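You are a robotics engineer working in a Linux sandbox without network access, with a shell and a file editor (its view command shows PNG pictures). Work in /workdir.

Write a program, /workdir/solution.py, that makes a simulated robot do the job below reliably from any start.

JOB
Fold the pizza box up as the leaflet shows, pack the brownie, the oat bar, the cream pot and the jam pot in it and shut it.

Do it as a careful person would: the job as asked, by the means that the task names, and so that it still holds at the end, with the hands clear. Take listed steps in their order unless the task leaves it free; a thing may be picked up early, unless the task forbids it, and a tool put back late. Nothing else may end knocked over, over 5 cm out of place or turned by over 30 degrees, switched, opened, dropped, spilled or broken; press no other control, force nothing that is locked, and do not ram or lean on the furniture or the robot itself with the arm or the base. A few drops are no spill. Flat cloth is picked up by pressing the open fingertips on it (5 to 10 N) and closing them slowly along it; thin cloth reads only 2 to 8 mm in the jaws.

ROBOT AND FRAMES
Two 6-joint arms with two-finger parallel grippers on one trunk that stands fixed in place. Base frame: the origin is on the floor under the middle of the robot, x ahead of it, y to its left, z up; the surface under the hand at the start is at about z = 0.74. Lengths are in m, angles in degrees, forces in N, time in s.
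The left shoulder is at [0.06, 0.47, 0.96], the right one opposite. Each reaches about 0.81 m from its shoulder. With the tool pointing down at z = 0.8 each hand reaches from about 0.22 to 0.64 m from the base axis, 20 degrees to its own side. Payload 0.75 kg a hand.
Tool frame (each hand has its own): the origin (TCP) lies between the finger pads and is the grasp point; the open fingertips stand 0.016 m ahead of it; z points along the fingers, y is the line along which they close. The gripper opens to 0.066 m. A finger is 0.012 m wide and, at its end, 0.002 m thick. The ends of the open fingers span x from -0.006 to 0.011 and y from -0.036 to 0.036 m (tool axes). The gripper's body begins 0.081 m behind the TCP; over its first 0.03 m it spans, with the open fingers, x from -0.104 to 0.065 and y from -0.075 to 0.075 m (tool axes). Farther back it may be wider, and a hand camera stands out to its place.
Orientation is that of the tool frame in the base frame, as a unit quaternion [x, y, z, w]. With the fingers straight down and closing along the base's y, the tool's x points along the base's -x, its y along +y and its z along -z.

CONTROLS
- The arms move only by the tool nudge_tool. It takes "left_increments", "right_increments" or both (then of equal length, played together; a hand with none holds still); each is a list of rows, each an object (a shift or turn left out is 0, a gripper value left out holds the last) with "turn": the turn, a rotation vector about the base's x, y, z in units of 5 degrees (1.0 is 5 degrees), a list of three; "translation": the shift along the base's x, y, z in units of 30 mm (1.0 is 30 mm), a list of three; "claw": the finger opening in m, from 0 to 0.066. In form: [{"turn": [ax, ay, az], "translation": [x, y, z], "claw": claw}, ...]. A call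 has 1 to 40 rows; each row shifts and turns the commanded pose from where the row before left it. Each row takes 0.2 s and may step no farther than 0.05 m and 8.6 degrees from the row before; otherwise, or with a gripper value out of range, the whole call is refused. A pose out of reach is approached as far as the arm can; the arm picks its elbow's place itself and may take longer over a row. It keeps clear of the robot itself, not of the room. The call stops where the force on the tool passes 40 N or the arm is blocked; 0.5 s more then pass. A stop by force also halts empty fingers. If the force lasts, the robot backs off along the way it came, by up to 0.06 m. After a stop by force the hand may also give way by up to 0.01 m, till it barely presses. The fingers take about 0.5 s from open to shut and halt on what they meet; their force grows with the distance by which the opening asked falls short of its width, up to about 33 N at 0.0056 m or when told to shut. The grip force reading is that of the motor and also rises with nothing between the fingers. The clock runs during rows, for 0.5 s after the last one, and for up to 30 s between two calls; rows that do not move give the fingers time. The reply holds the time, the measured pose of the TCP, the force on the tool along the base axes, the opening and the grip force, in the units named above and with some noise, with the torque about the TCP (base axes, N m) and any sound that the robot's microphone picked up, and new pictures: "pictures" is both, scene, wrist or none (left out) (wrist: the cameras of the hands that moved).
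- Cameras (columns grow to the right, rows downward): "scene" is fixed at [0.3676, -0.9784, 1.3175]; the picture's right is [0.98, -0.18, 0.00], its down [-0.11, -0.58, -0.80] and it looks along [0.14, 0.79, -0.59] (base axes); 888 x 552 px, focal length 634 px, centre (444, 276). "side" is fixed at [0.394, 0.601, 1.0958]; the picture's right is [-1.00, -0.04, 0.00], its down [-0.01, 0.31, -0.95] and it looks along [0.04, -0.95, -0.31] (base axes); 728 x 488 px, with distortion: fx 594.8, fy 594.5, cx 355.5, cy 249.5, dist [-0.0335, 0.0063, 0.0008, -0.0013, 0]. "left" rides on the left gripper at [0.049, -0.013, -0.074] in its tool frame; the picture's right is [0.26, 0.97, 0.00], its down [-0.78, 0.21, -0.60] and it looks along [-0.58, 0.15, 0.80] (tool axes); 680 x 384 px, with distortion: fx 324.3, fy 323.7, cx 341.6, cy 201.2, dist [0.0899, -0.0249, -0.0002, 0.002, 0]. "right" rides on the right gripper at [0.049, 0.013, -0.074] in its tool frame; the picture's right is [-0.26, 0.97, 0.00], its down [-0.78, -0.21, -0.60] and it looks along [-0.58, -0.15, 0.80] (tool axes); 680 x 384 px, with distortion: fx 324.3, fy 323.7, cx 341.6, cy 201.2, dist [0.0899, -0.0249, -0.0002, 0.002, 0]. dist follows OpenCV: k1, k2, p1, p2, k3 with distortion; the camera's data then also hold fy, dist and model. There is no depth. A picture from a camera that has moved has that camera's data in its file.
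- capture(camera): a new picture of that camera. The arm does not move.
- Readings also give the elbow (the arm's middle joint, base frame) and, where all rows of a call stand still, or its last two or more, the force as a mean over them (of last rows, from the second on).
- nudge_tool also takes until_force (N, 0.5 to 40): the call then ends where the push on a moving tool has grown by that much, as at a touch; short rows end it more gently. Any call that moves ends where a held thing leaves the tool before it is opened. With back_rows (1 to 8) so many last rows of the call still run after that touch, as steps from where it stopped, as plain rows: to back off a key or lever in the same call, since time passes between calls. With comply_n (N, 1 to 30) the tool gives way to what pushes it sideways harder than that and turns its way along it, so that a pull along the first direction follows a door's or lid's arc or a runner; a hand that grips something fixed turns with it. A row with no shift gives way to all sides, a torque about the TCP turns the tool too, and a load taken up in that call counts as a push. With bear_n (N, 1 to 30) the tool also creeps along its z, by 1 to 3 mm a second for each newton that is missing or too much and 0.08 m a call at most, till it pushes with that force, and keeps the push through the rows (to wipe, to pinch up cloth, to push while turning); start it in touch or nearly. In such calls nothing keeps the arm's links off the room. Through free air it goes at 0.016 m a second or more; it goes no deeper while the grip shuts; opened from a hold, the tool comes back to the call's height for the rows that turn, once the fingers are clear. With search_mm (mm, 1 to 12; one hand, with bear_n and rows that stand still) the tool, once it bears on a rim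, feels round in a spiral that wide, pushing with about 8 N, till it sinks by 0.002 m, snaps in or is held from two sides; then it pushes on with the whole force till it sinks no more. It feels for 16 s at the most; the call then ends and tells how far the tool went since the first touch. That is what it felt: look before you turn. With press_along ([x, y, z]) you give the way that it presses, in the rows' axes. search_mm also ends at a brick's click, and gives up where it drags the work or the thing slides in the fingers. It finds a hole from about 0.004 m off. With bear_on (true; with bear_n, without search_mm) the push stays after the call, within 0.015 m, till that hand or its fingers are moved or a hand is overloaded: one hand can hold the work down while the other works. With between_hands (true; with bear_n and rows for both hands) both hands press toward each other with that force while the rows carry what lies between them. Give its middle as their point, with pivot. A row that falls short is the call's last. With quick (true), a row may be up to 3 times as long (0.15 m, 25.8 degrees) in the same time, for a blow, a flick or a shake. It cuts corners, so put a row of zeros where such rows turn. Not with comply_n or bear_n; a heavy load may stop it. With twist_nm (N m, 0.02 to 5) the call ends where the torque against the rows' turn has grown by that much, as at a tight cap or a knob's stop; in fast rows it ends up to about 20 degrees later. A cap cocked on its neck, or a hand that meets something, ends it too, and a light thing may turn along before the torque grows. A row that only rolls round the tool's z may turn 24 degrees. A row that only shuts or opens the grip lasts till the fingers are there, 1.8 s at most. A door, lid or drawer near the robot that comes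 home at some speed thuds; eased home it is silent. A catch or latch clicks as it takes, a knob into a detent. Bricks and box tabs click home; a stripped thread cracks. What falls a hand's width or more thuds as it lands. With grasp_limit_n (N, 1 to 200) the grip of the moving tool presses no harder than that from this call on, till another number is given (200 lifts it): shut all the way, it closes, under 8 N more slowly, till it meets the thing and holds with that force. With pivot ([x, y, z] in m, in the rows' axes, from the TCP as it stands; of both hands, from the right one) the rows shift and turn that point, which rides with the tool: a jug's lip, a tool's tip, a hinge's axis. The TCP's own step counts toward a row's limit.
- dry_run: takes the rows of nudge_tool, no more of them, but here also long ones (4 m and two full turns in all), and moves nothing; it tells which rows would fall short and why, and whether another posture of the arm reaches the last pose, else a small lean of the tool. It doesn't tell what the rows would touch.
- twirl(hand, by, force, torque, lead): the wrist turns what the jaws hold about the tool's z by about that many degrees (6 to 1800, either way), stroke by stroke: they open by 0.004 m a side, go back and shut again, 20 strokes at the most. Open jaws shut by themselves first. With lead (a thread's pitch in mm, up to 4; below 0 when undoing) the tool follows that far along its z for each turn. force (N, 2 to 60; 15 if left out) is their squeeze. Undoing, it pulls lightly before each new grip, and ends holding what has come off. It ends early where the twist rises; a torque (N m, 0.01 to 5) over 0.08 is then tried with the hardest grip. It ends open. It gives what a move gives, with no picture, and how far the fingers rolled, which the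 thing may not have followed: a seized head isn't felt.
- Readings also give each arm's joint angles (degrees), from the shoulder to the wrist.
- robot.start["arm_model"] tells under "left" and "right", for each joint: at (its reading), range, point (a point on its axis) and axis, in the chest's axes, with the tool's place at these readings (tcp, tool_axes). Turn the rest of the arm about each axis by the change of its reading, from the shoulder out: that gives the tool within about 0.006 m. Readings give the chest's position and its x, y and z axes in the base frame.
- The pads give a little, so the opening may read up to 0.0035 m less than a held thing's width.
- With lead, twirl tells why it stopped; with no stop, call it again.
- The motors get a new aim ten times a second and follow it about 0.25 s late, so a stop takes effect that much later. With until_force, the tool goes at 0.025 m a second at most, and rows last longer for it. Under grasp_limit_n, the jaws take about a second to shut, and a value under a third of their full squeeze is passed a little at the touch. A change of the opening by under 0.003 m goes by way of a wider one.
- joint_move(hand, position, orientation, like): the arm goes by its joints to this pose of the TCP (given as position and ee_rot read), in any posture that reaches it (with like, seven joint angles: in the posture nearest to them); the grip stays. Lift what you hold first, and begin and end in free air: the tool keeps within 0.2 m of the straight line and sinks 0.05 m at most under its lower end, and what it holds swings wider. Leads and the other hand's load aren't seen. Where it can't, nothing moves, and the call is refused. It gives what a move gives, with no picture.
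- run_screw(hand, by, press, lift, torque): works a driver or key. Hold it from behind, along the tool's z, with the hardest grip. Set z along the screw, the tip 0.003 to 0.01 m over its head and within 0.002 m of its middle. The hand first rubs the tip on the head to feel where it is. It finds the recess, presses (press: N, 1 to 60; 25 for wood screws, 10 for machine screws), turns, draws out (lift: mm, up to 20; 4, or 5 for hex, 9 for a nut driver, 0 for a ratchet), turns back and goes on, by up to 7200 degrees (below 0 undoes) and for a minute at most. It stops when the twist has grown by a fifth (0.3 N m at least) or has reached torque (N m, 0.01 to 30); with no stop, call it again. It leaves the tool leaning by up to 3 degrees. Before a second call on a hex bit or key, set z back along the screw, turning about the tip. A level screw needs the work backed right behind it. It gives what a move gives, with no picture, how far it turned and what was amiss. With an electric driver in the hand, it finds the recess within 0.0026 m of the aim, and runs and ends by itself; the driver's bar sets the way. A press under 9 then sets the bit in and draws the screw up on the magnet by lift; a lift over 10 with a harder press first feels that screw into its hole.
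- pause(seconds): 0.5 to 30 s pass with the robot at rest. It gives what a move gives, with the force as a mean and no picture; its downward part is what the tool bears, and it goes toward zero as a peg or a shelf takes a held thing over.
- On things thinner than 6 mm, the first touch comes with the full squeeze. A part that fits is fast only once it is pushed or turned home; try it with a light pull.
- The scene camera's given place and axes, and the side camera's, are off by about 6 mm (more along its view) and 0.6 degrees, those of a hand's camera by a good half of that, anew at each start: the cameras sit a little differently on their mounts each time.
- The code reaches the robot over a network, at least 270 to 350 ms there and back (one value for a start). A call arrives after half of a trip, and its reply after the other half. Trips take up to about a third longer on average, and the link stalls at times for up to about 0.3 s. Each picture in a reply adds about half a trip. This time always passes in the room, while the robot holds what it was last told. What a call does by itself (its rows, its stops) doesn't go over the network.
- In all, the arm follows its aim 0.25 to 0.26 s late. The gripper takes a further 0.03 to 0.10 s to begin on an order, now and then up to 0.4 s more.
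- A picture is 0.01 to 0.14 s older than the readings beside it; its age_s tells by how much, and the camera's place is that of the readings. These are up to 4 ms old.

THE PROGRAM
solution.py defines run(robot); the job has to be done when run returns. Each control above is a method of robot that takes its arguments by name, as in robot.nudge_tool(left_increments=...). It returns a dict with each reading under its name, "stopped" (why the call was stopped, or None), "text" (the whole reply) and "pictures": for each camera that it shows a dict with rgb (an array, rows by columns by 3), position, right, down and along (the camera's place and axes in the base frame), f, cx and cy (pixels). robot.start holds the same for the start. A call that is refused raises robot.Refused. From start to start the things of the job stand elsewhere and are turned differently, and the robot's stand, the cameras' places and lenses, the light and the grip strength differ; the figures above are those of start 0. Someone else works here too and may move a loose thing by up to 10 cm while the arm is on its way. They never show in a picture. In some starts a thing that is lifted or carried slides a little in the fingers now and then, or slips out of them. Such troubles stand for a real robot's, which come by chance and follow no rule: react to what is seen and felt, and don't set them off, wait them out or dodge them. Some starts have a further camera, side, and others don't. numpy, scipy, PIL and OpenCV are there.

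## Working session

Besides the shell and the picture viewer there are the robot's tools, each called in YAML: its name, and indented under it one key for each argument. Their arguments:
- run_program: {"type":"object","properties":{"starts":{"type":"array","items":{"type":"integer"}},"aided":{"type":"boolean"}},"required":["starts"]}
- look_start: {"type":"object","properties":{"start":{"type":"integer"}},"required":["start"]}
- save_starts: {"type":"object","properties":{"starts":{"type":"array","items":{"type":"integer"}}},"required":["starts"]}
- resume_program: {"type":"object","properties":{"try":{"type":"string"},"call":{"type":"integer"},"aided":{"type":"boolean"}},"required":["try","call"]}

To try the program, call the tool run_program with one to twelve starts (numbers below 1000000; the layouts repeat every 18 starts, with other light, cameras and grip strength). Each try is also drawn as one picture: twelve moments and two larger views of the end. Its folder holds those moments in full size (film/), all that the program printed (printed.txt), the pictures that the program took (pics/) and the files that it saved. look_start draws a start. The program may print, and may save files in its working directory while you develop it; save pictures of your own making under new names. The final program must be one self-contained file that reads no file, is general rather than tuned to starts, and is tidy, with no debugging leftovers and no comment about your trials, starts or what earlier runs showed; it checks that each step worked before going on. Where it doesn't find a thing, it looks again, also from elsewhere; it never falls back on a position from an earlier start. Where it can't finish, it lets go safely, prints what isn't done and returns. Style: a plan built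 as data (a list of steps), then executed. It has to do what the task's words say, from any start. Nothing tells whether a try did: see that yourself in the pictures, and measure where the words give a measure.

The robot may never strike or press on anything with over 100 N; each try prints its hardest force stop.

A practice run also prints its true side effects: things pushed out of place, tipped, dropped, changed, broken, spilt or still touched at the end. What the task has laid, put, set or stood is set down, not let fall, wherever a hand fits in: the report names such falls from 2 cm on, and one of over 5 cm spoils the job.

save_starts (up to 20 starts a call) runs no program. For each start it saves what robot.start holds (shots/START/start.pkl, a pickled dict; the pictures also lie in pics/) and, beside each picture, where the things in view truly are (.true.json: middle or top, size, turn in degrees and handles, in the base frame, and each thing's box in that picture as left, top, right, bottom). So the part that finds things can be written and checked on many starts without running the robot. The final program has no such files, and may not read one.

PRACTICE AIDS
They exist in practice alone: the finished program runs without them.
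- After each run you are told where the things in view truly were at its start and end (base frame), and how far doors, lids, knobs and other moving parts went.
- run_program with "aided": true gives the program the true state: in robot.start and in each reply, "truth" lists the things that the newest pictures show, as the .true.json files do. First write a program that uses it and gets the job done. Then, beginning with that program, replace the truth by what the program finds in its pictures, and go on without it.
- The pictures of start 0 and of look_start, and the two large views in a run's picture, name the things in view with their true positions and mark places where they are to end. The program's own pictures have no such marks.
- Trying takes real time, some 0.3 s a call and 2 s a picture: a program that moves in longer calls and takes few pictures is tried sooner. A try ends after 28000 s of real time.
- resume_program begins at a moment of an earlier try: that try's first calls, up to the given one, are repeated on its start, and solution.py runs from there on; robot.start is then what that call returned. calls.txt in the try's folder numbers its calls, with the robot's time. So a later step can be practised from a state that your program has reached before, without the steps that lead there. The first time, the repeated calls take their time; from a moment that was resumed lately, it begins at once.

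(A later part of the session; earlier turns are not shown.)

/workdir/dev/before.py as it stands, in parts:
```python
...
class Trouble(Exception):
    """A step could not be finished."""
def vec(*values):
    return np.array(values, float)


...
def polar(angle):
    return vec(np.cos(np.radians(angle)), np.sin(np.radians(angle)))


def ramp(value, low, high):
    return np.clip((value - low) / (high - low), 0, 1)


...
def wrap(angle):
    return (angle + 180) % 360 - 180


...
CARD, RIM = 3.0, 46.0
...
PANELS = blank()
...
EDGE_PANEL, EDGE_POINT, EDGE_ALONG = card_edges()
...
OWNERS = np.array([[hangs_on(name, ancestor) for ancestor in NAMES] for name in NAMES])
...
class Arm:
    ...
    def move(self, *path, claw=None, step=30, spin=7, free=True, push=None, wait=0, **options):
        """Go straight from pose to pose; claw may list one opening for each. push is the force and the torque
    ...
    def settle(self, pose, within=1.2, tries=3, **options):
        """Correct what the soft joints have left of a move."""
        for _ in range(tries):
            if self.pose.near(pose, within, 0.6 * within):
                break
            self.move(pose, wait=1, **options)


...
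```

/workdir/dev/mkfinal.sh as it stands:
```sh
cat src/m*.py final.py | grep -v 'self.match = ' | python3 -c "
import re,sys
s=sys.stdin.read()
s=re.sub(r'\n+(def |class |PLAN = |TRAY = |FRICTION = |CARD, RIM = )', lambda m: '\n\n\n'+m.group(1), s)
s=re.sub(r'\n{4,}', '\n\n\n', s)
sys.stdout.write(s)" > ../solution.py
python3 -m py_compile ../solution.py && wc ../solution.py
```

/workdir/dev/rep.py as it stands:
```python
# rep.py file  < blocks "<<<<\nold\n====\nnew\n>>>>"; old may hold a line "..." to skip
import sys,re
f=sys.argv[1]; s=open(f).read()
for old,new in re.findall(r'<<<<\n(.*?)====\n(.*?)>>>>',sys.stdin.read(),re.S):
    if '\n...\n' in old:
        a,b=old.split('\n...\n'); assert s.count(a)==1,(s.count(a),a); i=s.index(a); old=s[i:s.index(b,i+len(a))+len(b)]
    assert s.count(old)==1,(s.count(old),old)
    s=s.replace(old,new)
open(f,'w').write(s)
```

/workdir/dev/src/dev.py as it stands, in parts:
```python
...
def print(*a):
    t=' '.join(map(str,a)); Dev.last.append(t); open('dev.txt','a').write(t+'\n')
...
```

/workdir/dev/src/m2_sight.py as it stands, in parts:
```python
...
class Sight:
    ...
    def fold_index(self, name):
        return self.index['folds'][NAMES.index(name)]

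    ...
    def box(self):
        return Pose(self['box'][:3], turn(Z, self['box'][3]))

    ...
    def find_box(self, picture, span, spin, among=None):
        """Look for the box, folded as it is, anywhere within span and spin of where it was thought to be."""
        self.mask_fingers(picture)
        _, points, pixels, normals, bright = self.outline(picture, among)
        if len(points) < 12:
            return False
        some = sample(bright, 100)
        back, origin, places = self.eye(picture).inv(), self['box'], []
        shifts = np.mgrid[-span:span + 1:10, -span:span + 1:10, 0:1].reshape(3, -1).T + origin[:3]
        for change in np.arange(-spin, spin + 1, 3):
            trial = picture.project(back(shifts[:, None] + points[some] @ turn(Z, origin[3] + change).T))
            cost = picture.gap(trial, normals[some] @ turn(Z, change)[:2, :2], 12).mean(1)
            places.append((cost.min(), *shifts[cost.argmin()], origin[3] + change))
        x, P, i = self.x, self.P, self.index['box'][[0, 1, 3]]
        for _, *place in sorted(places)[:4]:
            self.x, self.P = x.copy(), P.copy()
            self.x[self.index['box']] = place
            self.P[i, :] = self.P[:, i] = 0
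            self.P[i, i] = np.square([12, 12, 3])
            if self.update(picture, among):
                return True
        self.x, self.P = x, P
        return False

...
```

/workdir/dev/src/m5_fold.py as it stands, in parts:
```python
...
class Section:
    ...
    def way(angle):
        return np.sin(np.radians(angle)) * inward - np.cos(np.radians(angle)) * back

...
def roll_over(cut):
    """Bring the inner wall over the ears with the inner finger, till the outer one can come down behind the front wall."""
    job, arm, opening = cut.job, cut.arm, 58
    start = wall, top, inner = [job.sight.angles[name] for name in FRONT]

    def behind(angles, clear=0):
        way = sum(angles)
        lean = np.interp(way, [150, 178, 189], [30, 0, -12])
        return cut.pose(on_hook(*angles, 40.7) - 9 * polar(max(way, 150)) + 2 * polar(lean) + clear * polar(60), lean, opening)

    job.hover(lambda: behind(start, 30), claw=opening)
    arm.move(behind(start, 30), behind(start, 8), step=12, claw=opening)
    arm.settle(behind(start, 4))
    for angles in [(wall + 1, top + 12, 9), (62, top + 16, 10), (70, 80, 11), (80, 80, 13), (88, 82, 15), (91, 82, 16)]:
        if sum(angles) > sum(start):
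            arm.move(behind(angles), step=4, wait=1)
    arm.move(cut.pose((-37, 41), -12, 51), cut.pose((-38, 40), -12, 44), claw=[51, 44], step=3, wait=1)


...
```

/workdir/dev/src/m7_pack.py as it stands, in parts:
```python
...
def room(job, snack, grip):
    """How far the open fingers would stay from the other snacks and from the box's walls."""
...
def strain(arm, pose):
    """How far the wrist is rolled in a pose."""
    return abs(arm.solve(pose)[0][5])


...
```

```bash
cd /workdir/dev; python3 rep.py src/m5_fold.py <<'E'
<<<<
        touch = top + (hinge - top) * min(1, max(0, (angle - 70) / 67)) + (radius - 6 + 6 * max(0, angle) / end) * way(angle) + 1.5 * face + pin * Z
====
        touch = (top + (hinge - top) * min(1, max(0, (angle - 70) / 67))
                 + (radius - 6 + 6 * max(0, angle) / end) * way(angle) + 1.5 * face + pin * Z)
>>>>
<<<<
        if np.linalg.norm(target.p[:2] - sight.box.p[:2]) < job.station[3] and abs(wrap(sight['box'][3] - job.station[2])) < job.station[3] / 3.5:
====
        if (np.linalg.norm(target.p[:2] - sight.box.p[:2]) < job.station[3]
                and abs(wrap(sight['box'][3] - job.station[2])) < job.station[3] / 3.5):
>>>>
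<<<<
    return vec(0, CARD / 2) + 43.1 * polar(wall) + 7 * polar(wall + top) + radius * polar(wall + top + inner) + CARD / 2 * polar(wall + top + inner - 90)
====
    return (vec(0, CARD / 2) + 43.1 * polar(wall) + 7 * polar(wall + top)
            + radius * polar(wall + top + inner) + CARD / 2 * polar(wall + top + inner - 90))
>>>>
E
python3 rep.py src/m7_pack.py <<'E'
<<<<
            return min(takes, key=lambda pose: strain(arm, pose) - 15 * min(8, room(job, snack, pose))), min(leaves, key=lambda pose: strain(arm, pose))
====
            return (min(takes, key=lambda pose: strain(arm, pose) - 15 * min(8, room(job, snack, pose))),
                    min(leaves, key=lambda pose: strain(arm, pose)))
>>>>
<<<<
    for stage in [lambda: arm.move(lifted, step=12), lambda: arm.settle(lifted, 4),
====
    for stage in [lambda: arm.move(lifted, step=12), lambda: arm.settle(lifted, 4),
>>>>
E
python3 rep.py src/m2_sight.py <<'E'
<<<<
            moves[:, self.fold_index(name)] = degree * OWNERS[EDGE_PANEL[n], k, None] * np.cross(hinge.R @ PANELS[name].axis,
                                                                                                 world - hinge(PANELS[name].crease))
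====
            moves[:, self.fold_index(name)] = (degree * OWNERS[EDGE_PANEL[n], k, None]
                                               * np.cross(hinge.R @ PANELS[name].axis, world - hinge(PANELS[name].crease)))
>>>>
E
python3 rep.py src/m7_a_snack.py <<'E'
<<<<
    return ramp(light, -0.3, -0.6) * ramp(yellow, 0, -0.12) * np.interp(cv2.blur(red - 0.7 * yellow, (3, 3)),
                                                                        [0, 0.07, 0.3, 0.4], [0, 1, 1, 0])
====
    return (ramp(light, -0.3, -0.6) * ramp(yellow, 0, -0.12)
            * np.interp(cv2.blur(red - 0.7 * yellow, (3, 3)), [0, 0.07, 0.3, 0.4], [0, 1, 1, 0]))
>>>>
E
sh mkfinal.sh; python3 - <<'E'
import ast
def d(f):
    t=ast.parse(open(f).read())
    for n in ast.walk(t):
        if isinstance(n,ast.Expr) and isinstance(n.value,ast.Constant): n.value.value=''
    return ast.dump(t)
print(d('before.py')==d('../solution.py'))
# unused names
import re
s=open('../solution.py').read(); t=ast.parse(s)
for n in ast.walk(t):
    if isinstance(n,(ast.FunctionDef,ast.ClassDef)) and len(re.findall(r'\b'+n.name+r'\b',s))<2: print('unused',n.name)
for f in ast.walk(t):
    if isinstance(f,ast.FunctionDef):
        st={x.id for x in ast.walk(f) if isinstance(x,ast.Name) and isinstance(x.ctx,ast.Store)}|{a.arg for a in f.args.args}
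        ld={x.id for x in ast.walk(f) if isinstance(x,ast.Name) and isinstance(x.ctx,ast.Load)}
        if st-ld-{'_','self'}: print(f.name,st-ld-{'_','self'})
for n in t.body:
    if isinstance(n,ast.Assign):
        for x in ast.walk(n.targets[0]):
            if isinstance(x,ast.Name) and len(re.findall(r'\b'+x.id+r'\b',s))<2: print('unused',x.id)
E
cp ../solution.py final_clean.py
cat >> ../solution.py <<'E'


def release(*a):
    raise Trouble('test of the give-up path')
E
cat mklog.sh
```

```text
 1943 12003 94778 ../solution.py
True
unused __matmul__
unused __call__
unused __add__
unused __getitem__
roll_over {'inner'}
orange {'light'}
bright_red {'light'}
find_box {'pixels'}
(cat src/m*.py; sed 's/^def run(robot)/def main(robot)/' final.py; cat src/dev.py e_log.py) > ../solution.py; python3 -m py_compile ../solution.py
```

run_program:
  starts: [0]
  aided: true

```text
start 0: the program ran to its end; ended at 74 s after 35 calls; force stops 1, the hardest at 46 N; side effects: none; picture: runs/105_start0/film.png
truly, at the start (base frame, m): pizza box middle [0.462, -0.25, 0.741], turned 169.0 degrees; brownie middle [0.557, 0.09, 0.757], turned -98.0 degrees; pizza box inside top [0.462, -0.252, 0.743], turned 169.0 degrees; oat bar middle [0.535, 0.0, 0.755], turned -15.0 degrees; cream pot middle [0.449, 0.113, 0.755], turned -102.0 degrees; jam pot middle [0.431, 0.025, 0.755], turned -102.0 degrees; pizza box right side middle [0.356, -0.23, 0.741], turned to 0.0 degrees (shut 90.0, open 0.0); pizza box right front ear middle [0.378, -0.116, 0.741], turned to -0.0 degrees (shut 90.0, open 0.0); pizza box front wall middle [0.484, -0.139, 0.741], turned to -0.0 degrees (shut 90.0, open 0.0); pizza box wall top middle [0.488, -0.114, 0.741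], turned to 0.0 degrees (shut 90.0, open 0.0); pizza box right back ear middle [0.335, -0.34, 0.741], turned to 0.0 degrees (shut 90.0, open 0.0); pizza box back wall middle [0.441, -0.361, 0.741], turned to -0.0 degrees (shut 90.0, open 0.0); pizza box inner wall middle [0.493, -0.09, 0.741], turned to 0.0 degrees (shut 90.0, open 0.0); snack tray middle [0.494, 0.057, 0.742], turned -102.0 degrees; pizza box left side middle [0.569, -0.27, 0.741], turned to 0.0 degrees (shut 90.0, open 0.0); pizza box left front ear middle [0.59, -0.157, 0.741], turned to -0.0 degrees (shut 90.0, open 0.0)
truly, at the end (base frame, m): pizza box middle [0.464, -0.25, 0.741], turned 169.0 degrees; brownie middle [0.557, 0.09, 0.757], turned -98.0 degrees; pizza box inside top [0.463, -0.252, 0.743], turned 169.0 degrees; oat bar middle [0.535, 0.0, 0.755], turned -15.0 degrees; cream pot middle [0.449, 0.113, 0.755], turned -102.0 degrees; jam pot middle [0.431, 0.025, 0.755], turned -102.0 degrees; blue tea towel middle [0.45, 0.394, 0.767], its own corners [[0.509, 0.474, 0.75], [0.459, 0.427, 0.745], [0.368, 0.312, 0.746], [0.485, 0.405, 0.773]], 19% lying open; pizza box right lid wing middle [0.324, -0.451, 0.742], turned to 0.0 degrees (shut 90.0, open 0.0); pizza box right back ear middle [0.34, -0.341, 0.753], turned to 0.1 degrees (shut 90.0, open 0.0); pizza box lid middle [0.421, -0.467, 0.741], turned to 0.0 degrees (shut 90.0, open 0.0); pizza box back wall middle [0.442, -0.361, 0.741], turned to -0.0 degrees (shut 90.0, open 0.0); pizza box lid flap middle [0.402, -0.569, 0.741], turned to -0.0 degrees (shut 90.0, open 0.0); green napkin middle [0.585, 0.416, 0.76], its own corners [[0.601, 0.476, 0.745], [0.628, 0.393, 0.745], [0.565, 0.309, 0.751], [0.487, 0.45, 0.768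]], 31% lying open; pizza box right side middle [0.361, -0.23, 0.753], turned to 33.4 degrees (shut 90.0, open 0.0); laundry tray middle [0.585, 0.42, 0.762], turned -90.0 degrees; pizza box left lid wing middle [0.518, -0.489, 0.741], turned to -0.0 degrees (shut 90.0, open 0.0)
truly, parts that move: pizza box right side turns from 90 (shut) to 0 (open) degrees: 0 at the start, 0 to 61.4 on the way, 33.4 at the end; pizza box right front ear turns from 90 (shut) to 0 (open) degrees: -0 at the start, -0 to -0 on the way, 0 at the end; pizza box front wall turns from 90 (shut) to 0 (open) degrees: -0 at the start, -0 to 0.1 on the way, 0.1 at the end; pizza box wall top turns from 90 (shut) to 0 (open) degrees: 0 at the start, 0 to 0 on the way, -0 at the end; pizza box right back ear turns from 90 (shut) to 0 (open) degrees: 0 at the start, 0 to 0.1 on the way, 0.1 at the end; pizza box back wall turns from 90 (shut) to 0 (open) degrees: -0 at the start, -0 to 0.2 on the way, -0 at the end; pizza box inner wall turns from 90 (shut) to 0 (open) degrees: 0 at the start, 0 to 0 on the way, -0 at the end; pizza box left side turns from 90 (shut) to 0 (open) degrees: 0 at the start, 0 to 0 on the way, 0 at the end
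Stopped: test of the give-up path. Not done:
- fold right side
- set station
- fold left side
- fold ear right front ear
- fold ear left front ear
- fold ear right back ear
- fold ear left back ear
- fold wall top
- fold front wall
- lock front
- set station
- fold right lid wing
- fold left lid wing
- fold lid flap
- set station
- hold front
- lift lid
- raise lid
- let go
- pack brownie
- pack oat bar
- pack jam pot
- pack cream pot
- check packing
- shut lid
```

```bash
cd /workdir/dev; sed -i 's/    start = wall, top, inner = \[job.sight.angles\[name\] for name in FRONT\]/    start = wall, top, _ = [job.sight.angles[name] for name in FRONT]/' src/m5_fold.py
sed -i 's/        _, points, pixels, normals, bright = self.outline(picture, among)/        _, points, _, normals, bright = self.outline(picture, among)/' src/m2_sight.py
python3 rep.py final.py <<'E'
<<<<
                print('-', step.__name__.replace('_', ' '), *(detail for detail in details if isinstance(detail, str)))
====
                print('-', step.__name__.replace('_', ' '), *(f'({detail})' for detail in details if isinstance(detail, str)))
>>>>
E
sh mkfinal.sh; diff final_clean.py ../solution.py; cp ../solution.py final_106.py; tail -32 ../solution.py
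```

```text
 1943 12003 94776 ../solution.py
532c532
<         _, points, pixels, normals, bright = self.outline(picture, among)
---
>         _, points, _, normals, bright = self.outline(picture, among)
1186c1186
<     start = wall, top, inner = [job.sight.angles[name] for name in FRONT]
---
>     start = wall, top, _ = [job.sight.angles[name] for name in FRONT]
1936c1936
<                 print('-', step.__name__.replace('_', ' '), *(detail for detail in details if isinstance(detail, str)))
---
>                 print('-', step.__name__.replace('_', ' '), *(f'({detail})' for detail in details if isinstance(detail, str)))
    (pack, 'jam pot'),
    (pack, 'cream pot'),
    (check_packing,),
    (shut_lid,)]


def withdraw(arm):
    """Set down what a hand carries, let go and get clear."""
    arm.anchor()
    if arm.claw == 0 and arm.width > 25:
        arm.move(Pose([*arm.goal.p[:2], arm.job.sight.box.p[2] + 7], arm.goal.R), step=5, until_force=8)
    arm.move(arm.goal, claw=min(OPEN, arm.width + 12), wait=3, grasp_limit_n=200)
    arm.move(arm.goal @ Pose(-60 * Z), step=12)
    arm.park()


def run(robot):
    job = Job(robot)
    for number, (step, *details) in enumerate(PLAN):
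        try:
            step(job, *details)
        except Exception as reason:
            print(f'Stopped: {reason}. Not done:')
            for step, *details in PLAN[number:]:
                print('-', step.__name__.replace('_', ' '), *(f'({detail})' for detail in details if isinstance(detail, str)))
            for arm in (job.left, job.right):
                try:
                    withdraw(arm)
                except Exception as reason:
                    print(f'The {arm.name} hand stays where it is: {reason}.')
            return
    print('The box is folded, packed and shut.')
```

run_program:
  starts: [136,137,138,139,140,141,142,143,144,145,146,147]
  aided: false

```text
start 136: the program ran to its end; ended at 1740 s after 840 calls; force stops 2, the hardest at 41 N; side effects: none; picture: runs/106_start136/film.png
truly, at the start (base frame, m): pizza box middle [0.468, -0.289, 0.741], turned -161.0 degrees; brownie middle [0.47, 0.213, 0.757], turned -19.0 degrees; pizza box inside top [0.469, -0.29, 0.743], turned -161.0 degrees; oat bar middle [0.554, 0.174, 0.755], turned 64.0 degrees; cream pot middle [0.427, 0.112, 0.755], turned -23.0 degrees; jam pot middle [0.51, 0.077, 0.755], turned -23.0 degrees; pizza box inner wall middle [0.415, -0.135, 0.741], turned to 0.0 degrees (shut 90.0, open 0.0); pizza box wall top middle [0.423, -0.158, 0.741], turned to 0.0 degrees (shut 90.0, open 0.0); pizza box front wall middle [0.431, -0.182, 0.741], turned to -0.0 degrees (shut 90.0, open 0.0); pizza box right front ear middle [0.328, -0.215, 0.741], turned to -0.0 degrees (shut 90.0, open 0.0); pizza box left front ear middle [0.532, -0.144, 0.741], turned to -0.0 degrees (shut 90.0, open 0.0); pizza box right side middle [0.366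, -0.324, 0.741], turned to 0.0 degrees (shut 90.0, open 0.0); pizza box left side middle [0.57, -0.253, 0.741], turned to 0.0 degrees (shut 90.0, open 0.0); snack tray middle [0.49, 0.145, 0.742], turned -23.0 degrees; pizza box back wall middle [0.505, -0.396, 0.741], turned to -0.0 degrees (shut 90.0, open 0.0); pizza box right back ear middle [0.403, -0.431, 0.741], turned to 0.0 degrees (shut 90.0, open 0.0)
truly, at the end (base frame, m): pizza box middle [0.397, -0.2, 0.741], turned -173.0 degrees; brownie middle [0.429, -0.229, 0.755], turned 7.0 degrees; pizza box inside top [0.397, -0.202, 0.743], turned -173.0 degrees; oat bar middle [0.423, -0.159, 0.753], turned 97.0 degrees; cream pot middle [0.361, -0.235, 0.753], turned -76.0 degrees; jam pot middle [0.363, -0.162, 0.753], turned -16.0 degrees; blue tea towel middle [0.45, 0.394, 0.767], its own corners [[0.509, 0.474, 0.75], [0.459, 0.427, 0.745], [0.368, 0.312, 0.746], [0.485, 0.405, 0.773]], 19% lying open; pizza box right back ear middle [0.346, -0.296, 0.763], turned to 89.3 degrees (shut 90.0, open 0.0); pizza box back wall middle [0.409, -0.292, 0.763], turned to 87.2 degrees (shut 90.0, open 0.0); pizza box left back ear middle [0.47, -0.28, 0.763], turned to 89.3 degrees (shut 90.0, open 0.0); pizza box lid middle [0.398, -0.207, 0.782], turned to 94.4 degrees (shut 90.0, open 0.0); pizza box right lid wing middle [0.317, -0.215, 0.765], turned to 94.7 degrees (shut 90.0, open 0.0); green napkin middle [0.585, 0.416, 0.76], its own corners [[0.601, 0.476, 0.745], [0.628, 0.393, 0.745], [0.565, 0.309, 0.751], [0.487, 0.45, 0.768]], 31% lying open; pizza box right side middle [0.311, -0.212, 0.763], turned to 89.7 degrees (shut 90.0, open 0.0); laundry tray middle [0.585, 0.42, 0.762], turned -90.0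 degrees; pizza box left lid wing middle [0.479, -0.194, 0.765], turned to 89.5 degrees (shut 90.0, open 0.0)
truly, parts that move: pizza box inner wall turns from 90 (shut) to 0 (open) degrees: 0 at the start, -1.1 to 109.1 on the way, 84.3 at the end; pizza box wall top turns from 90 (shut) to 0 (open) degrees: 0 at the start, 0 to 113.6 on the way, 94.7 at the end; pizza box front wall turns from 90 (shut) to 0 (open) degrees: -0 at the start, -0.2 to 94.7 on the way, 89.4 at the end; pizza box right front ear turns from 90 (shut) to 0 (open) degrees: -0 at the start, -26.7 to 138.8 on the way, 89.5 at the end; pizza box left front ear turns from 90 (shut) to 0 (open) degrees: -0 at the start, -21.7 to 130.2 on the way, 89.5 at the end; pizza box right side turns from 90 (shut) to 0 (open) degrees: 0 at the start, 0 to 145.6 on the way, 89.7 at the end; pizza box left side turns from 90 (shut) to 0 (open) degrees: 0 at the start, 0 to 143.8 on the way, 89.7 at the end; pizza box back wall turns from 90 (shut) to 0 (open) degrees: -0 at the start, -0.7 to 90.6 on the way, 87.2 at the end
The box is folded, packed and shut.

start 137: the program ran to its end; ended at 1649 s after 837 calls; force stops 1, the hardest at 40 N; side effects: none; picture: runs/106_start137/film.png
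truly, at the start (base frame, m): pizza box middle [0.438, -0.229, 0.741], turned 147.0 degrees; brownie middle [0.475, 0.068, 0.757], turned 174.0 degrees; pizza box inside top [0.437, -0.231, 0.743], turned 147.0 degrees; oat bar middle [0.384, 0.088, 0.755], turned -103.0 degrees; cream pot middle [0.495, 0.176, 0.755], turned 170.0 degrees; jam pot middle [0.406, 0.192, 0.755], turned 170.0 degrees; pizza box right side middle [0.347, -0.171, 0.741], turned to 0.0 degrees (shut 90.0, open 0.0); pizza box right front ear middle [0.41, -0.074, 0.741], turned to 0.0 degrees (shut 90.0, open 0.0); snack tray middle [0.44, 0.13, 0.742], turned 170.0 degrees; pizza box right back ear middle [0.286, -0.266, 0.741], turned to 0.0 degrees (shut 90.0, open 0.0); pizza box front wall middle [0.499, -0.134, 0.741], turned to -0.0 degrees (shut 90.0, open 0.0); pizza box wall top middle [0.513, -0.113, 0.741], turned to -0.0 degrees (shut 90.0, open 0.0); pizza box back wall middle [0.377, -0.325, 0.741], turned to -0.0 degrees (shut 90.0, open 0.0); pizza box inner wall middle [0.526, -0.092, 0.741], turned to 0.0 degrees (shut 90.0, open 0.0); pizza box right lid wing middle [0.234, -0.364, 0.741], turned to 0.0 degrees (shut 90.0, open 0.0); pizza box left side middle [0.529, -0.288, 0.741], turned to 0.0 degrees (shut 90.0, open 0.0)
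truly, at the end (base frame, m): pizza box middle [0.401, -0.195, 0.741], turned -172.0 degrees; brownie middle [0.436, -0.232, 0.755], turned -172.0 degrees; pizza box inside top [0.402, -0.196, 0.743], turned -172.0 degrees; oat bar middle [0.43, -0.159, 0.753], turned -83.0 degrees; cream pot middle [0.363, -0.231, 0.753], turned 86.0 degrees; jam pot middle [0.367, -0.159, 0.753], turned 176.0 degrees; blue tea towel middle [0.4, 0.444, 0.767], its own corners [[0.459, 0.524, 0.75], [0.409, 0.477, 0.745], [0.318, 0.362, 0.746], [0.435, 0.455, 0.773]], 19% lying open; pizza box right back ear middle [0.352, -0.291, 0.763], turned to 89.3 degrees (shut 90.0, open 0.0); green napkin middle [0.535, 0.466, 0.76], its own corners [[0.551, 0.526, 0.745], [0.578, 0.443, 0.745], [0.515, 0.359, 0.751], [0.437, 0.5, 0.768]], 31% lying open; laundry tray middle [0.535, 0.47, 0.762], turned -90.0 degrees; pizza box back wall middle [0.414, -0.287, 0.763], turned to 87.2 degrees (shut 90.0, open 0.0); pizza box left back ear middle [0.475, -0.274, 0.763], turned to 89.3 degrees (shut 90.0, open 0.0); pizza box lid middle [0.402, -0.202, 0.782], turned to 94.2 degrees (shut 90.0, open 0.0); pizza box right lid wing middle [0.322, -0.21, 0.766], turned to 93.7 degrees (shut 90.0, open 0.0); pizza box right side middle [0.316, -0.206, 0.763], turned to 89.8 degrees (shut 90.0, open 0.0); pizza box left lid wing middle [0.483, -0.188, 0.766], turned to 90.8 degrees (shut 90.0, open 0.0)
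truly, parts that move: pizza box right side turns from 90 (shut) to 0 (open) degrees: 0 at the start, 0 to 143.8 on the way, 89.8 at the end; pizza box right front ear turns from 90 (shut) to 0 (open) degrees: 0 at the start, -21.3 to 140.3 on the way, 89.5 at the end; pizza box right back ear turns from 90 (shut) to 0 (open) degrees: 0 at the start, -21.3 to 145.7 on the way, 89.3 at the end; pizza box front wall turns from 90 (shut) to 0 (open) degrees: -0 at the start, -0.2 to 95.3 on the way, 89.3 at the end; pizza box wall top turns from 90 (shut) to 0 (open) degrees: -0 at the start, -0 to 115.8 on the way, 95 at the end; pizza box back wall turns from 90 (shut) to 0 (open) degrees: -0 at the start, -0.3 to 89.9 on the way, 87.2 at the end; pizza box inner wall turns from 90 (shut) to 0 (open) degrees: 0 at the start, -1.2 to 109.6 on the way, 84.1 at the end; pizza box right lid wing turns from 90 (shut) to 0 (open) degrees: 0 at the start, 0 to 160.2 on the way, 93.7 at the end
The box is folded, packed and shut.

start 138: the program ran to its end; ended at 1797 s after 896 calls; force stops 1, the hardest at 40 N; side effects: none; picture: runs/106_start138/film.png
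truly, at the start (base frame, m): pizza box middle [0.476, -0.22, 0.741], turned -179.0 degrees; brownie middle [0.318, 0.185, 0.757], turned 76.0 degrees; pizza box inside top [0.476, -0.221, 0.743], turned -179.0 degrees; oat bar middle [0.349, 0.272, 0.755], turned 159.0 degrees; cream pot middle [0.423, 0.151, 0.755], turned 72.0 degrees; jam pot middle [0.45, 0.237, 0.755], turned 72.0 degrees; snack tray middle [0.384, 0.211, 0.742], turned 72.0 degrees; pizza box right front ear middle [0.366, -0.106, 0.741], turned to -0.0 degrees (shut 90.0, open 0.0); pizza box wall top middle [0.474, -0.081, 0.741], turned to -0.0 degrees (shut 90.0, open 0.0); pizza box front wall middle [0.474, -0.106, 0.741], turned to -0.0 degrees (shut 90.0, open 0.0); pizza box inner wall middle [0.474, -0.057, 0.741], turned to 0.0 degrees (shut 90.0, open 0.0); pizza box right side middle [0.368, -0.221, 0.741], turned to 0.0 degrees (shut 90.0, open 0.0); blue tea towel middle [0.35, 0.444, 0.767], its own corners [[0.409, 0.524, 0.75], [0.359, 0.477, 0.745], [0.268, 0.362, 0.746], [0.385, 0.455, 0.773]], 19% lying open; green napkin middle [0.485, 0.466, 0.76], its own corners [[0.501, 0.526, 0.745], [0.528, 0.443, 0.745], [0.465, 0.359, 0.751], [0.387, 0.5, 0.768]], 31% lying open; laundry tray middle [0.485, 0.47, 0.762], turned -90.0 degrees; pizza box left front ear middle [0.582, -0.103, 0.741], turned to -0.0 degrees (shut 90.0, open 0.0)
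truly, at the end (base frame, m): pizza box middle [0.403, -0.195, 0.741], turned -172.0 degrees; brownie middle [0.438, -0.232, 0.755], turned 97.0 degrees; pizza box inside top [0.404, -0.197, 0.743], turned -172.0 degrees; oat bar middle [0.43, -0.157, 0.753], turned 99.0 degrees; cream pot middle [0.368, -0.232, 0.753], turned -10.0 degrees; jam pot middle [0.369, -0.158, 0.753], turned 71.0 degrees; blue tea towel middle [0.35, 0.444, 0.767], its own corners [[0.409, 0.524, 0.75], [0.359, 0.477, 0.745], [0.268, 0.362, 0.746], [0.385, 0.455, 0.773]], 19% lying open; green napkin middle [0.485, 0.466, 0.76], its own corners [[0.501, 0.526, 0.745], [0.528, 0.443, 0.745], [0.465, 0.359, 0.751], [0.387, 0.5, 0.768]], 31% lying open; laundry tray middle [0.485, 0.47, 0.762], turned -90.0 degrees; pizza box right back ear middle [0.354, -0.291, 0.763], turned to 89.3 degrees (shut 90.0, open 0.0); pizza box back wall middle [0.416, -0.287, 0.763], turned to 87.2 degrees (shut 90.0, open 0.0); pizza box left back ear middle [0.477, -0.274, 0.763], turned to 89.3 degrees (shut 90.0, open 0.0); pizza box lid middle [0.404, -0.202, 0.781], turned to 94.9 degrees (shut 90.0, open 0.0); pizza box right lid wing middle [0.325, -0.21, 0.765], turned to 96.6 degrees (shut 90.0, open 0.0); pizza box right side middle [0.318, -0.206, 0.763], turned to 89.7 degrees (shut 90.0, open 0.0); yellow bar cloth middle [0.619, 0.452, 0.762], its own corners [[0.657, 0.558, 0.767], [0.632, 0.429, 0.745], [0.612, 0.33, 0.786], [0.533, 0.493, 0.77]], 33% lying open
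truly, parts that move: pizza box right front ear turns from 90 (shut) to 0 (open) degrees: -0 at the start, -27.9 to 138 on the way, 89.5 at the end; pizza box wall top turns from 90 (shut) to 0 (open) degrees: -0 at the start, -0.1 to 111.6 on the way, 94.5 at the end; pizza box front wall turns from 90 (shut) to 0 (open) degrees: -0 at the start, -0.5 to 95.6 on the way, 89.4 at the end; pizza box inner wall turns from 90 (shut) to 0 (open) degrees: 0 at the start, -1.1 to 109.2 on the way, 84.5 at the end; pizza box right side turns from 90 (shut) to 0 (open) degrees: 0 at the start, 0 to 146.5 on the way, 89.7 at the end; pizza box left front ear turns from 90 (shut) to 0 (open) degrees: -0 at the start, -23 to 129.6 on the way, 89.5 at the end; pizza box right lid wing turns from 90 (shut) to 0 (open) degrees: 0 at the start, 0 to 162.5 on the way, 96.6 at the end; pizza box right back ear turns from 90 (shut) to 0 (open) degrees: 0 at the start, -27.9 to 146.1 on the way, 89.3 at the end
The box is folded, packed and shut.

start 139: the program ran to its end; ended at 1666 s after 824 calls; force stops 1, the hardest at 41 N; side effects: none; picture: runs/106_start139/film.png
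truly, at the start (base frame, m): pizza box middle [0.431, -0.146, 0.741], turned -169.0 degrees; brownie middle [0.351, 0.262, 0.757], turned 71.0 degrees; pizza box inside top [0.432, -0.147, 0.743], turned -169.0 degrees; oat bar middle [0.39, 0.347, 0.755], turned 154.0 degrees; cream pot middle [0.452, 0.219, 0.755], turned 67.0 degrees; jam pot middle [0.487, 0.301, 0.755], turned 67.0 degrees; snack tray middle [0.419, 0.282, 0.742], turned 67.0 degrees; blue tea towel middle [0.35, 0.544, 0.767], its own corners [[0.409, 0.624, 0.75], [0.359, 0.577, 0.745], [0.268, 0.462, 0.746], [0.385, 0.555, 0.773]], 19% lying open; pizza box right front ear middle [0.303, -0.054, 0.741], turned to -0.0 degrees (shut 90.0, open 0.0); pizza box inner wall middle [0.399, 0.014, 0.741], turned to 0.0 degrees (shut 90.0, open 0.0); pizza box wall top middle [0.404, -0.01, 0.741], turned to 0.0 degrees (shut 90.0, open 0.0); pizza box front wall middle [0.409, -0.035, 0.741], turned to -0.0 degrees (shut 90.0, open 0.0); green napkin middle [0.485, 0.566, 0.76], its own corners [[0.501, 0.626, 0.745], [0.528, 0.543, 0.745], [0.465, 0.459, 0.751], [0.387, 0.6, 0.768]], 31% lying open; pizza box right side middle [0.325, -0.167, 0.741], turned to 0.0 degrees (shut 90.0, open 0.0); laundry tray middle [0.485, 0.57, 0.762], turned -90.0 degrees; pizza box left front ear middle [0.515, -0.011, 0.741], turned to -0.0 degrees (shut 90.0, open 0.0)
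truly, at the end (base frame, m): pizza box middle [0.404, -0.198, 0.741], turned -173.0 degrees; brownie middle [0.433, -0.237, 0.755], turned 97.0 degrees; pizza box inside top [0.404, -0.2, 0.743], turned -173.0 degrees; oat bar middle [0.429, -0.159, 0.753], turned 97.0 degrees; cream pot middle [0.369, -0.233, 0.753], turned -17.0 degrees; jam pot middle [0.367, -0.162, 0.753], turned 74.0 degrees; blue tea towel middle [0.35, 0.544, 0.767], its own corners [[0.409, 0.624, 0.75], [0.359, 0.577, 0.745], [0.268, 0.462, 0.746], [0.385, 0.555, 0.773]], 19% lying open; green napkin middle [0.485, 0.566, 0.76], its own corners [[0.501, 0.626, 0.745], [0.528, 0.543, 0.745], [0.465, 0.459, 0.751], [0.387, 0.6, 0.768]], 31% lying open; laundry tray middle [0.485, 0.57, 0.762], turned -90.0 degrees; pizza box right back ear middle [0.353, -0.293, 0.763], turned to 89.3 degrees (shut 90.0, open 0.0); pizza box back wall middle [0.415, -0.29, 0.763], turned to 87.2 degrees (shut 90.0, open 0.0); pizza box left back ear middle [0.477, -0.278, 0.763], turned to 89.3 degrees (shut 90.0, open 0.0); pizza box lid middle [0.405, -0.205, 0.782], turned to 94.6 degrees (shut 90.0, open 0.0); pizza box right lid wing middle [0.324, -0.213, 0.765], turned to 94.6 degrees (shut 90.0, open 0.0); pizza box right side middle [0.318, -0.209, 0.763], turned to 89.8 degrees (shut 90.0, open 0.0); yellow bar cloth middle [0.619, 0.552, 0.762], its own corners [[0.657, 0.658, 0.767], [0.632, 0.529, 0.745], [0.612, 0.43, 0.786], [0.533, 0.593, 0.77]], 33% lying open
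truly, parts that move: pizza box right front ear turns from 90 (shut) to 0 (open) degrees: -0 at the start, -25.7 to 139.8 on the way, 89.5 at the end; pizza box inner wall turns from 90 (shut) to 0 (open) degrees: 0 at the start, 0 to 109.9 on the way, 84.1 at the end; pizza box wall top turns from 90 (shut) to 0 (open) degrees: 0 at the start, 0 to 111 on the way, 94.9 at the end; pizza box front wall turns from 90 (shut) to 0 (open) degrees: -0 at the start, -0.2 to 94.5 on the way, 89.4 at the end; pizza box right side turns from 90 (shut) to 0 (open) degrees: 0 at the start, 0 to 145.3 on the way, 89.8 at the end; pizza box left front ear turns from 90 (shut) to 0 (open) degrees: -0 at the start, -21.8 to 131.9 on the way, 89.5 at the end; pizza box right lid wing turns from 90 (shut) to 0 (open) degrees: 0 at the start, 0 to 159.4 on the way, 94.6 at the end; pizza box right back ear turns from 90 (shut) to 0 (open) degrees: 0 at the start, -25.7 to 147 on the way, 89.3 at the end
The box is folded, packed and shut.

start 140: the program ran to its end; ended at 1896 s after 944 calls; force stops 1, the hardest at 48 N; side effects: none; picture: runs/106_start140/film.png
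truly, at the start (base frame, m): pizza box middle [0.362, -0.245, 0.741], turned -159.0 degrees; brownie middle [0.461, 0.231, 0.757], turned -67.0 degrees; pizza box inside top [0.363, -0.247, 0.743], turned -159.0 degrees; oat bar middle [0.489, 0.142, 0.755], turned 16.0 degrees; cream pot middle [0.357, 0.195, 0.755], turned -71.0 degrees; jam pot middle [0.387, 0.11, 0.755], turned -71.0 degrees; pizza box wall top middle [0.312, -0.116, 0.741], turned to 0.0 degrees (shut 90.0, open 0.0); pizza box front wall middle [0.321, -0.14, 0.741], turned to -0.0 degrees (shut 90.0, open 0.0); pizza box inner wall middle [0.303, -0.094, 0.741], turned to 0.0 degrees (shut 90.0, open 0.0); pizza box left front ear middle [0.42, -0.098, 0.741], turned to -0.0 degrees (shut 90.0, open 0.0); pizza box right front ear middle [0.219, -0.177, 0.741], turned to -0.0 degrees (shut 90.0, open 0.0); pizza box left side middle [0.463, -0.206, 0.741], turned to 0.0 degrees (shut 90.0, open 0.0); snack tray middle [0.424, 0.17, 0.742], turned -71.0 degrees; pizza box right side middle [0.261, -0.285, 0.741], turned to 0.0 degrees (shut 90.0, open 0.0); pizza box back wall middle [0.404, -0.351, 0.741], turned to -0.0 degrees (shut 90.0, open 0.0); pizza box left back ear middle [0.504, -0.31, 0.741], turned to 0.0 degrees (shut 90.0, open 0.0)
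truly, at the end (base frame, m): pizza box middle [0.397, -0.197, 0.741], turned -174.0 degrees; brownie middle [0.428, -0.236, 0.755], turned 6.0 degrees; pizza box inside top [0.397, -0.199, 0.743], turned -174.0 degrees; oat bar middle [0.422, -0.16, 0.753], turned -84.0 degrees; cream pot middle [0.357, -0.233, 0.753], turned -155.0 degrees; jam pot middle [0.361, -0.161, 0.753], turned -35.0 degrees; blue tea towel middle [0.35, 0.444, 0.767], its own corners [[0.409, 0.524, 0.75], [0.359, 0.477, 0.745], [0.268, 0.362, 0.746], [0.385, 0.455, 0.773]], 19% lying open; green napkin middle [0.485, 0.466, 0.76], its own corners [[0.501, 0.526, 0.745], [0.528, 0.443, 0.745], [0.465, 0.359, 0.751], [0.387, 0.5, 0.768]], 31% lying open; laundry tray middle [0.485, 0.47, 0.762], turned -90.0 degrees; pizza box right back ear middle [0.344, -0.291, 0.763], turned to 89.4 degrees (shut 90.0, open 0.0); pizza box back wall middle [0.406, -0.289, 0.763], turned to 87.2 degrees (shut 90.0, open 0.0); pizza box left back ear middle [0.468, -0.279, 0.763], turned to 89.3 degrees (shut 90.0, open 0.0); pizza box lid middle [0.397, -0.204, 0.782], turned to 94.3 degrees (shut 90.0, open 0.0); pizza box right lid wing middle [0.317, -0.21, 0.766], turned to 94.7 degrees (shut 90.0, open 0.0); pizza box right side middle [0.311, -0.206, 0.763], turned to 90.5 degrees (shut 90.0, open 0.0); yellow bar cloth middle [0.619, 0.452, 0.762], its own corners [[0.657, 0.558, 0.767], [0.632, 0.429, 0.745], [0.612, 0.33, 0.786], [0.533, 0.493, 0.77]], 33% lying open
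truly, parts that move: pizza box wall top turns from 90 (shut) to 0 (open) degrees: 0 at the start, 0 to 112.7 on the way, 94.9 at the end; pizza box front wall turns from 90 (shut) to 0 (open) degrees: -0 at the start, -0.2 to 108.6 on the way, 89.4 at the end; pizza box inner wall turns from 90 (shut) to 0 (open) degrees: 0 at the start, -1.2 to 110.1 on the way, 84.1 at the end; pizza box left front ear turns from 90 (shut) to 0 (open) degrees: -0 at the start, -25.3 to 151.3 on the way, 89.5 at the end; pizza box right front ear turns from 90 (shut) to 0 (open) degrees: -0 at the start, -27.9 to 153.1 on the way, 89.6 at the end; pizza box left side turns from 90 (shut) to 0 (open) degrees: 0 at the start, 0 to 145.2 on the way, 89.9 at the end; pizza box right side turns from 90 (shut) to 0 (open) degrees: 0 at the start, 0 to 146.5 on the way, 90.5 at the end; pizza box back wall turns from 90 (shut) to 0 (open) degrees: -0 at the start, -0.6 to 90.4 on the way, 87.2 at the end
The box is folded, packed and shut.

start 141: the program ran to its end; ended at 1680 s after 841 calls; force stops 2, the hardest at 40 N; side effects: none; picture: runs/106_start141/film.png
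truly, at the start (base frame, m): pizza box middle [0.36, -0.21, 0.741], turned 178.0 degrees; brownie middle [0.532, 0.143, 0.757], turned -94.0 degrees; pizza box inside top [0.36, -0.212, 0.743], turned 178.0 degrees; oat bar middle [0.516, 0.051, 0.755], turned -11.0 degrees; cream pot middle [0.423, 0.158, 0.755], turned -98.0 degrees; jam pot middle [0.41, 0.069, 0.755], turned -98.0 degrees; pizza box back wall middle [0.356, -0.323, 0.741], turned to -0.0 degrees (shut 90.0, open 0.0); pizza box left side middle [0.468, -0.214, 0.741], turned to 0.0 degrees (shut 90.0, open 0.0); pizza box left back ear middle [0.464, -0.326, 0.741], turned to 0.0 degrees (shut 90.0, open 0.0); pizza box right side middle [0.252, -0.206, 0.741], turned to 0.0 degrees (shut 90.0, open 0.0); pizza box front wall middle [0.364, -0.097, 0.741], turned to -0.0 degrees (shut 90.0, open 0.0); pizza box right back ear middle [0.248, -0.319, 0.741], turned to 0.0 degrees (shut 90.0, open 0.0); pizza box wall top middle [0.365, -0.072, 0.741], turned to 0.0 degrees (shut 90.0, open 0.0); pizza box left front ear middle [0.472, -0.098, 0.741], turned to -0.0 degrees (shut 90.0, open 0.0); snack tray middle [0.471, 0.106, 0.742], turned -98.0 degrees; pizza box inner wall middle [0.366, -0.047, 0.741], turned to 0.0 degrees (shut 90.0, open 0.0)
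truly, at the end (base frame, m): pizza box middle [0.405, -0.199, 0.741], turned -173.0 degrees; brownie middle [0.437, -0.235, 0.755], turned -83.0 degrees; pizza box inside top [0.405, -0.201, 0.743], turned -173.0 degrees; oat bar middle [0.432, -0.162, 0.753], turned -82.0 degrees; cream pot middle [0.366, -0.234, 0.753], turned 178.0 degrees; jam pot middle [0.368, -0.16, 0.753], turned -62.0 degrees; green napkin middle [0.485, 0.466, 0.76], its own corners [[0.501, 0.526, 0.745], [0.528, 0.443, 0.745], [0.465, 0.359, 0.751], [0.387, 0.5, 0.768]], 31% lying open; laundry tray middle [0.485, 0.47, 0.762], turned -90.0 degrees; pizza box right back ear middle [0.354, -0.294, 0.763], turned to 89.3 degrees (shut 90.0, open 0.0); pizza box back wall middle [0.416, -0.291, 0.763], turned to 87.2 degrees (shut 90.0, open 0.0); pizza box left back ear middle [0.477, -0.279, 0.763], turned to 89.3 degrees (shut 90.0, open 0.0); pizza box lid middle [0.406, -0.206, 0.782], turned to 94.2 degrees (shut 90.0, open 0.0); pizza box right lid wing middle [0.325, -0.213, 0.766], turned to 95.1 degrees (shut 90.0, open 0.0); pizza box right side middle [0.319, -0.21, 0.763], turned to 89.8 degrees (shut 90.0, open 0.0); yellow bar cloth middle [0.619, 0.452, 0.762], its own corners [[0.657, 0.558, 0.767], [0.632, 0.429, 0.745], [0.612, 0.33, 0.786], [0.533, 0.493, 0.77]], 33% lying open; pizza box left lid wing middle [0.486, -0.193, 0.766], turned to 90.5 degrees (shut 90.0, open 0.0)
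truly, parts that move: pizza box back wall turns from 90 (shut) to 0 (open) degrees: -0 at the start, -0.7 to 90.6 on the way, 87.2 at the end; pizza box left side turns from 90 (shut) to 0 (open) degrees: 0 at the start, 0 to 143.8 on the way, 89.8 at the end; pizza box left back ear turns from 90 (shut) to 0 (open) degrees: 0 at the start, -21.5 to 147.9 on the way, 89.3 at the end; pizza box right side turns from 90 (shut) to 0 (open) degrees: 0 at the start, 0 to 146.4 on the way, 89.8 at the end; pizza box front wall turns from 90 (shut) to 0 (open) degrees: -0 at the start, -0.2 to 91.5 on the way, 89.3 at the end; pizza box right back ear turns from 90 (shut) to 0 (open) degrees: 0 at the start, -27.9 to 148.4 on the way, 89.3 at the end; pizza box wall top turns from 90 (shut) to 0 (open) degrees: 0 at the start, 0 to 111.3 on the way, 95 at the end; pizza box left front ear turns from 90 (shut) to 0 (open) degrees: -0 at the start, -21.6 to 131.4 on the way, 89.5 at the end
The box is folded, packed and shut.

start 142: the program ran to its end; ended at 1820 s after 866 calls; force stops 1, the hardest at 40 N; side effects: none; picture: runs/106_start142/film.png
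truly, at the start (base frame, m): pizza box middle [0.453, -0.215, 0.741], turned 176.0 degrees; brownie middle [0.514, 0.201, 0.757], turned 171.0 degrees; pizza box inside top [0.453, -0.217, 0.743], turned 176.0 degrees; oat bar middle [0.424, 0.225, 0.755], turned -106.0 degrees; cream pot middle [0.539, 0.308, 0.755], turned 167.0 degrees; jam pot middle [0.452, 0.329, 0.755], turned 167.0 degrees; pizza box right front ear middle [0.354, -0.092, 0.741], turned to -0.0 degrees (shut 90.0, open 0.0); snack tray middle [0.483, 0.265, 0.742], turned 167.0 degrees; pizza box inner wall middle [0.465, -0.053, 0.741], turned to 0.0 degrees (shut 90.0, open 0.0); pizza box right side middle [0.345, -0.207, 0.741], turned to 0.0 degrees (shut 90.0, open 0.0); pizza box wall top middle [0.463, -0.078, 0.741], turned to -0.0 degrees (shut 90.0, open 0.0); pizza box front wall middle [0.461, -0.102, 0.741], turned to -0.0 degrees (shut 90.0, open 0.0); blue tea towel middle [0.4, 0.545, 0.767], its own corners [[0.459, 0.624, 0.75], [0.409, 0.577, 0.745], [0.317, 0.462, 0.746], [0.435, 0.555, 0.773]], 19% lying open; green napkin middle [0.534, 0.567, 0.76], its own corners [[0.551, 0.626, 0.745], [0.578, 0.544, 0.745], [0.514, 0.46, 0.751], [0.437, 0.6, 0.768]], 31% lying open; pizza box right back ear middle [0.337, -0.319, 0.741], turned to 0.0 degrees (shut 90.0, open 0.0); laundry tray middle [0.535, 0.57, 0.762], turned -90.0 degrees
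truly, at the end (base frame, m): pizza box middle [0.398, -0.199, 0.741], turned -173.0 degrees; brownie middle [0.43, -0.238, 0.755], turned -173.0 degrees; pizza box inside top [0.398, -0.201, 0.743], turned -173.0 degrees; oat bar middle [0.424, -0.162, 0.753], turned -83.0 degrees; cream pot middle [0.364, -0.234, 0.753], turned 85.0 degrees; jam pot middle [0.362, -0.16, 0.753], turned 175.0 degrees; blue tea towel middle [0.4, 0.545, 0.767], its own corners [[0.459, 0.624, 0.75], [0.409, 0.577, 0.745], [0.317, 0.462, 0.746], [0.435, 0.555, 0.773]], 19% lying open; pizza box right back ear middle [0.348, -0.295, 0.763], turned to 89.3 degrees (shut 90.0, open 0.0); green napkin middle [0.534, 0.567, 0.76], its own corners [[0.551, 0.626, 0.745], [0.578, 0.544, 0.745], [0.514, 0.46, 0.751], [0.437, 0.6, 0.768]], 31% lying open; laundry tray middle [0.535, 0.57, 0.762], turned -90.0 degrees; pizza box back wall middle [0.41, -0.291, 0.763], turned to 87.2 degrees (shut 90.0, open 0.0); pizza box left back ear middle [0.471, -0.279, 0.763], turned to 89.3 degrees (shut 90.0, open 0.0); pizza box lid middle [0.399, -0.206, 0.781], turned to 95.0 degrees (shut 90.0, open 0.0); pizza box right lid wing middle [0.317, -0.214, 0.764], turned to 89.0 degrees (shut 90.0, open 0.0); pizza box right side middle [0.312, -0.21, 0.763], turned to 89.8 degrees (shut 90.0, open 0.0); snack tray middle [0.483, 0.265, 0.742], turned 167.0 degrees
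truly, parts that move: pizza box right front ear turns from 90 (shut) to 0 (open) degrees: -0 at the start, -27.6 to 137.5 on the way, 89.5 at the end; pizza box inner wall turns from 90 (shut) to 0 (open) degrees: 0 at the start, -0.3 to 109.4 on the way, 84.2 at the end; pizza box right side turns from 90 (shut) to 0 (open) degrees: 0 at the start, 0 to 145.9 on the way, 89.8 at the end; pizza box wall top turns from 90 (shut) to 0 (open) degrees: -0 at the start, -0 to 104.8 on the way, 94.9 at the end; pizza box front wall turns from 90 (shut) to 0 (open) degrees: -0 at the start, -0.3 to 95.7 on the way, 89.4 at the end; pizza box right back ear turns from 90 (shut) to 0 (open) degrees: 0 at the start, -27.6 to 147.6 on the way, 89.3 at the end; pizza box right lid wing turns from 90 (shut) to 0 (open) degrees: 0 at the start, 0 to 151 on the way, 89 at the end; pizza box lid turns from 90 (shut) to 0 (open) degrees: 0 at the start, -0.9 to 95 on the way, 95 at the end
The box is folded, packed and shut.

start 143: the program ran to its end; ended at 1742 s after 862 calls; force stops 2, the hardest at 46 N; side effects: none; picture: runs/106_start143/film.png
truly, at the start (base frame, m): pizza box middle [0.421, -0.285, 0.741], turned 171.0 degrees; brownie middle [0.454, 0.102, 0.757], turned 85.0 degrees; pizza box inside top [0.421, -0.286, 0.743], turned 171.0 degrees; oat bar middle [0.471, 0.193, 0.755], turned 168.0 degrees; cream pot middle [0.562, 0.085, 0.755], turned 81.0 degrees; jam pot middle [0.577, 0.174, 0.755], turned 81.0 degrees; pizza box right front ear middle [0.332, -0.154, 0.741], turned to -0.0 degrees (shut 90.0, open 0.0); pizza box inner wall middle [0.446, -0.124, 0.741], turned to 0.0 degrees (shut 90.0, open 0.0); pizza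 box wall top middle [0.442, -0.148, 0.741], turned to 0.0 degrees (shut 90.0, open 0.0); pizza box front wall middle [0.438, -0.173, 0.741], turned to -0.0 degrees (shut 90.0, open 0.0); pizza box right side middle [0.314, -0.268, 0.741], turned to 0.0 degrees (shut 90.0, open 0.0); snack tray middle [0.515, 0.138, 0.742], turned 81.0 degrees; pizza box left front ear middle [0.545, -0.187, 0.741], turned to -0.0 degrees (shut 90.0, open 0.0); pizza box right back ear middle [0.297, -0.379, 0.741], turned to 0.0 degrees (shut 90.0, open 0.0); pizza box left side middle [0.528, -0.301, 0.741], turned to 0.0 degrees (shut 90.0, open 0.0); blue tea towel middle [0.4, 0.395, 0.767], its own corners [[0.459, 0.474, 0.75], [0.409, 0.427, 0.745], [0.318, 0.312, 0.746], [0.435, 0.405, 0.773]], 19% lying open
truly, at the end (base frame, m): pizza box middle [0.407, -0.206, 0.741], turned -173.0 degrees; brownie middle [0.437, -0.24, 0.755], turned 97.0 degrees; pizza box inside top [0.407, -0.207, 0.743], turned -173.0 degrees; oat bar middle [0.434, -0.167, 0.753], turned 99.0 degrees; cream pot middle [0.37, -0.241, 0.753], turned -2.0 degrees; jam pot middle [0.372, -0.164, 0.753], turned 87.0 degrees; blue tea towel middle [0.4, 0.395, 0.767], its own corners [[0.459, 0.474, 0.75], [0.409, 0.427, 0.745], [0.318, 0.312, 0.746], [0.435, 0.405, 0.773]], 19% lying open; pizza box right back ear middle [0.357, -0.301, 0.763], turned to 89.3 degrees (shut 90.0, open 0.0); green napkin middle [0.534, 0.417, 0.76], its own corners [[0.551, 0.476, 0.745], [0.578, 0.394, 0.745], [0.514, 0.31, 0.751], [0.437, 0.45, 0.768]], 31% lying open; pizza box back wall middle [0.419, -0.298, 0.763], turned to 87.2 degrees (shut 90.0, open 0.0); laundry tray middle [0.535, 0.42, 0.762], turned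 -90.0 degrees; pizza box left back ear middle [0.48, -0.285, 0.763], turned to 89.3 degrees (shut 90.0, open 0.0); pizza box right lid wing middle [0.328, -0.22, 0.766], turned to 96.5 degrees (shut 90.0, open 0.0); pizza box lid middle [0.408, -0.213, 0.783], turned to 94.0 degrees (shut 90.0, open 0.0); pizza box right side middle [0.321, -0.217, 0.763], turned to 89.8 degrees (shut 90.0, open 0.0); pizza box left lid wing middle [0.489, -0.2, 0.766], turned to 90.4 degrees (shut 90.0, open 0.0)
truly, parts that move: pizza box right front ear turns from 90 (shut) to 0 (open) degrees: -0 at the start, -27.4 to 136.4 on the way, 89.5 at the end; pizza box inner wall turns from 90 (shut) to 0 (open) degrees: 0 at the start, -1.1 to 108.8 on the way, 84.2 at the end; pizza box wall top turns from 90 (shut) to 0 (open) degrees: 0 at the start, 0 to 110.8 on the way, 94.9 at the end; pizza box front wall turns from 90 (shut) to 0 (open) degrees: -0 at the start, -0.4 to 95.3 on the way, 89.4 at the end; pizza box right side turns from 90 (shut) to 0 (open) degrees: 0 at the start, 0 to 145.8 on the way, 89.8 at the end; pizza box left front ear turns from 90 (shut) to 0 (open) degrees: -0 at the start, -13.2 to 131.5 on the way, 89.5 at the end; pizza box right back ear turns from 90 (shut) to 0 (open) degrees: 0 at the start, -27.3 to 146.7 on the way, 89.3 at the end; pizza box left side turns from 90 (shut) to 0 (open) degrees: 0 at the start, 0 to 140.7 on the way, 89.7 at the end
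The box is folded, packed and shut.

start 144: the program ran to its end; ended at 1741 s after 859 calls; force stops 0; side effects: none; picture: runs/106_start144/film.png
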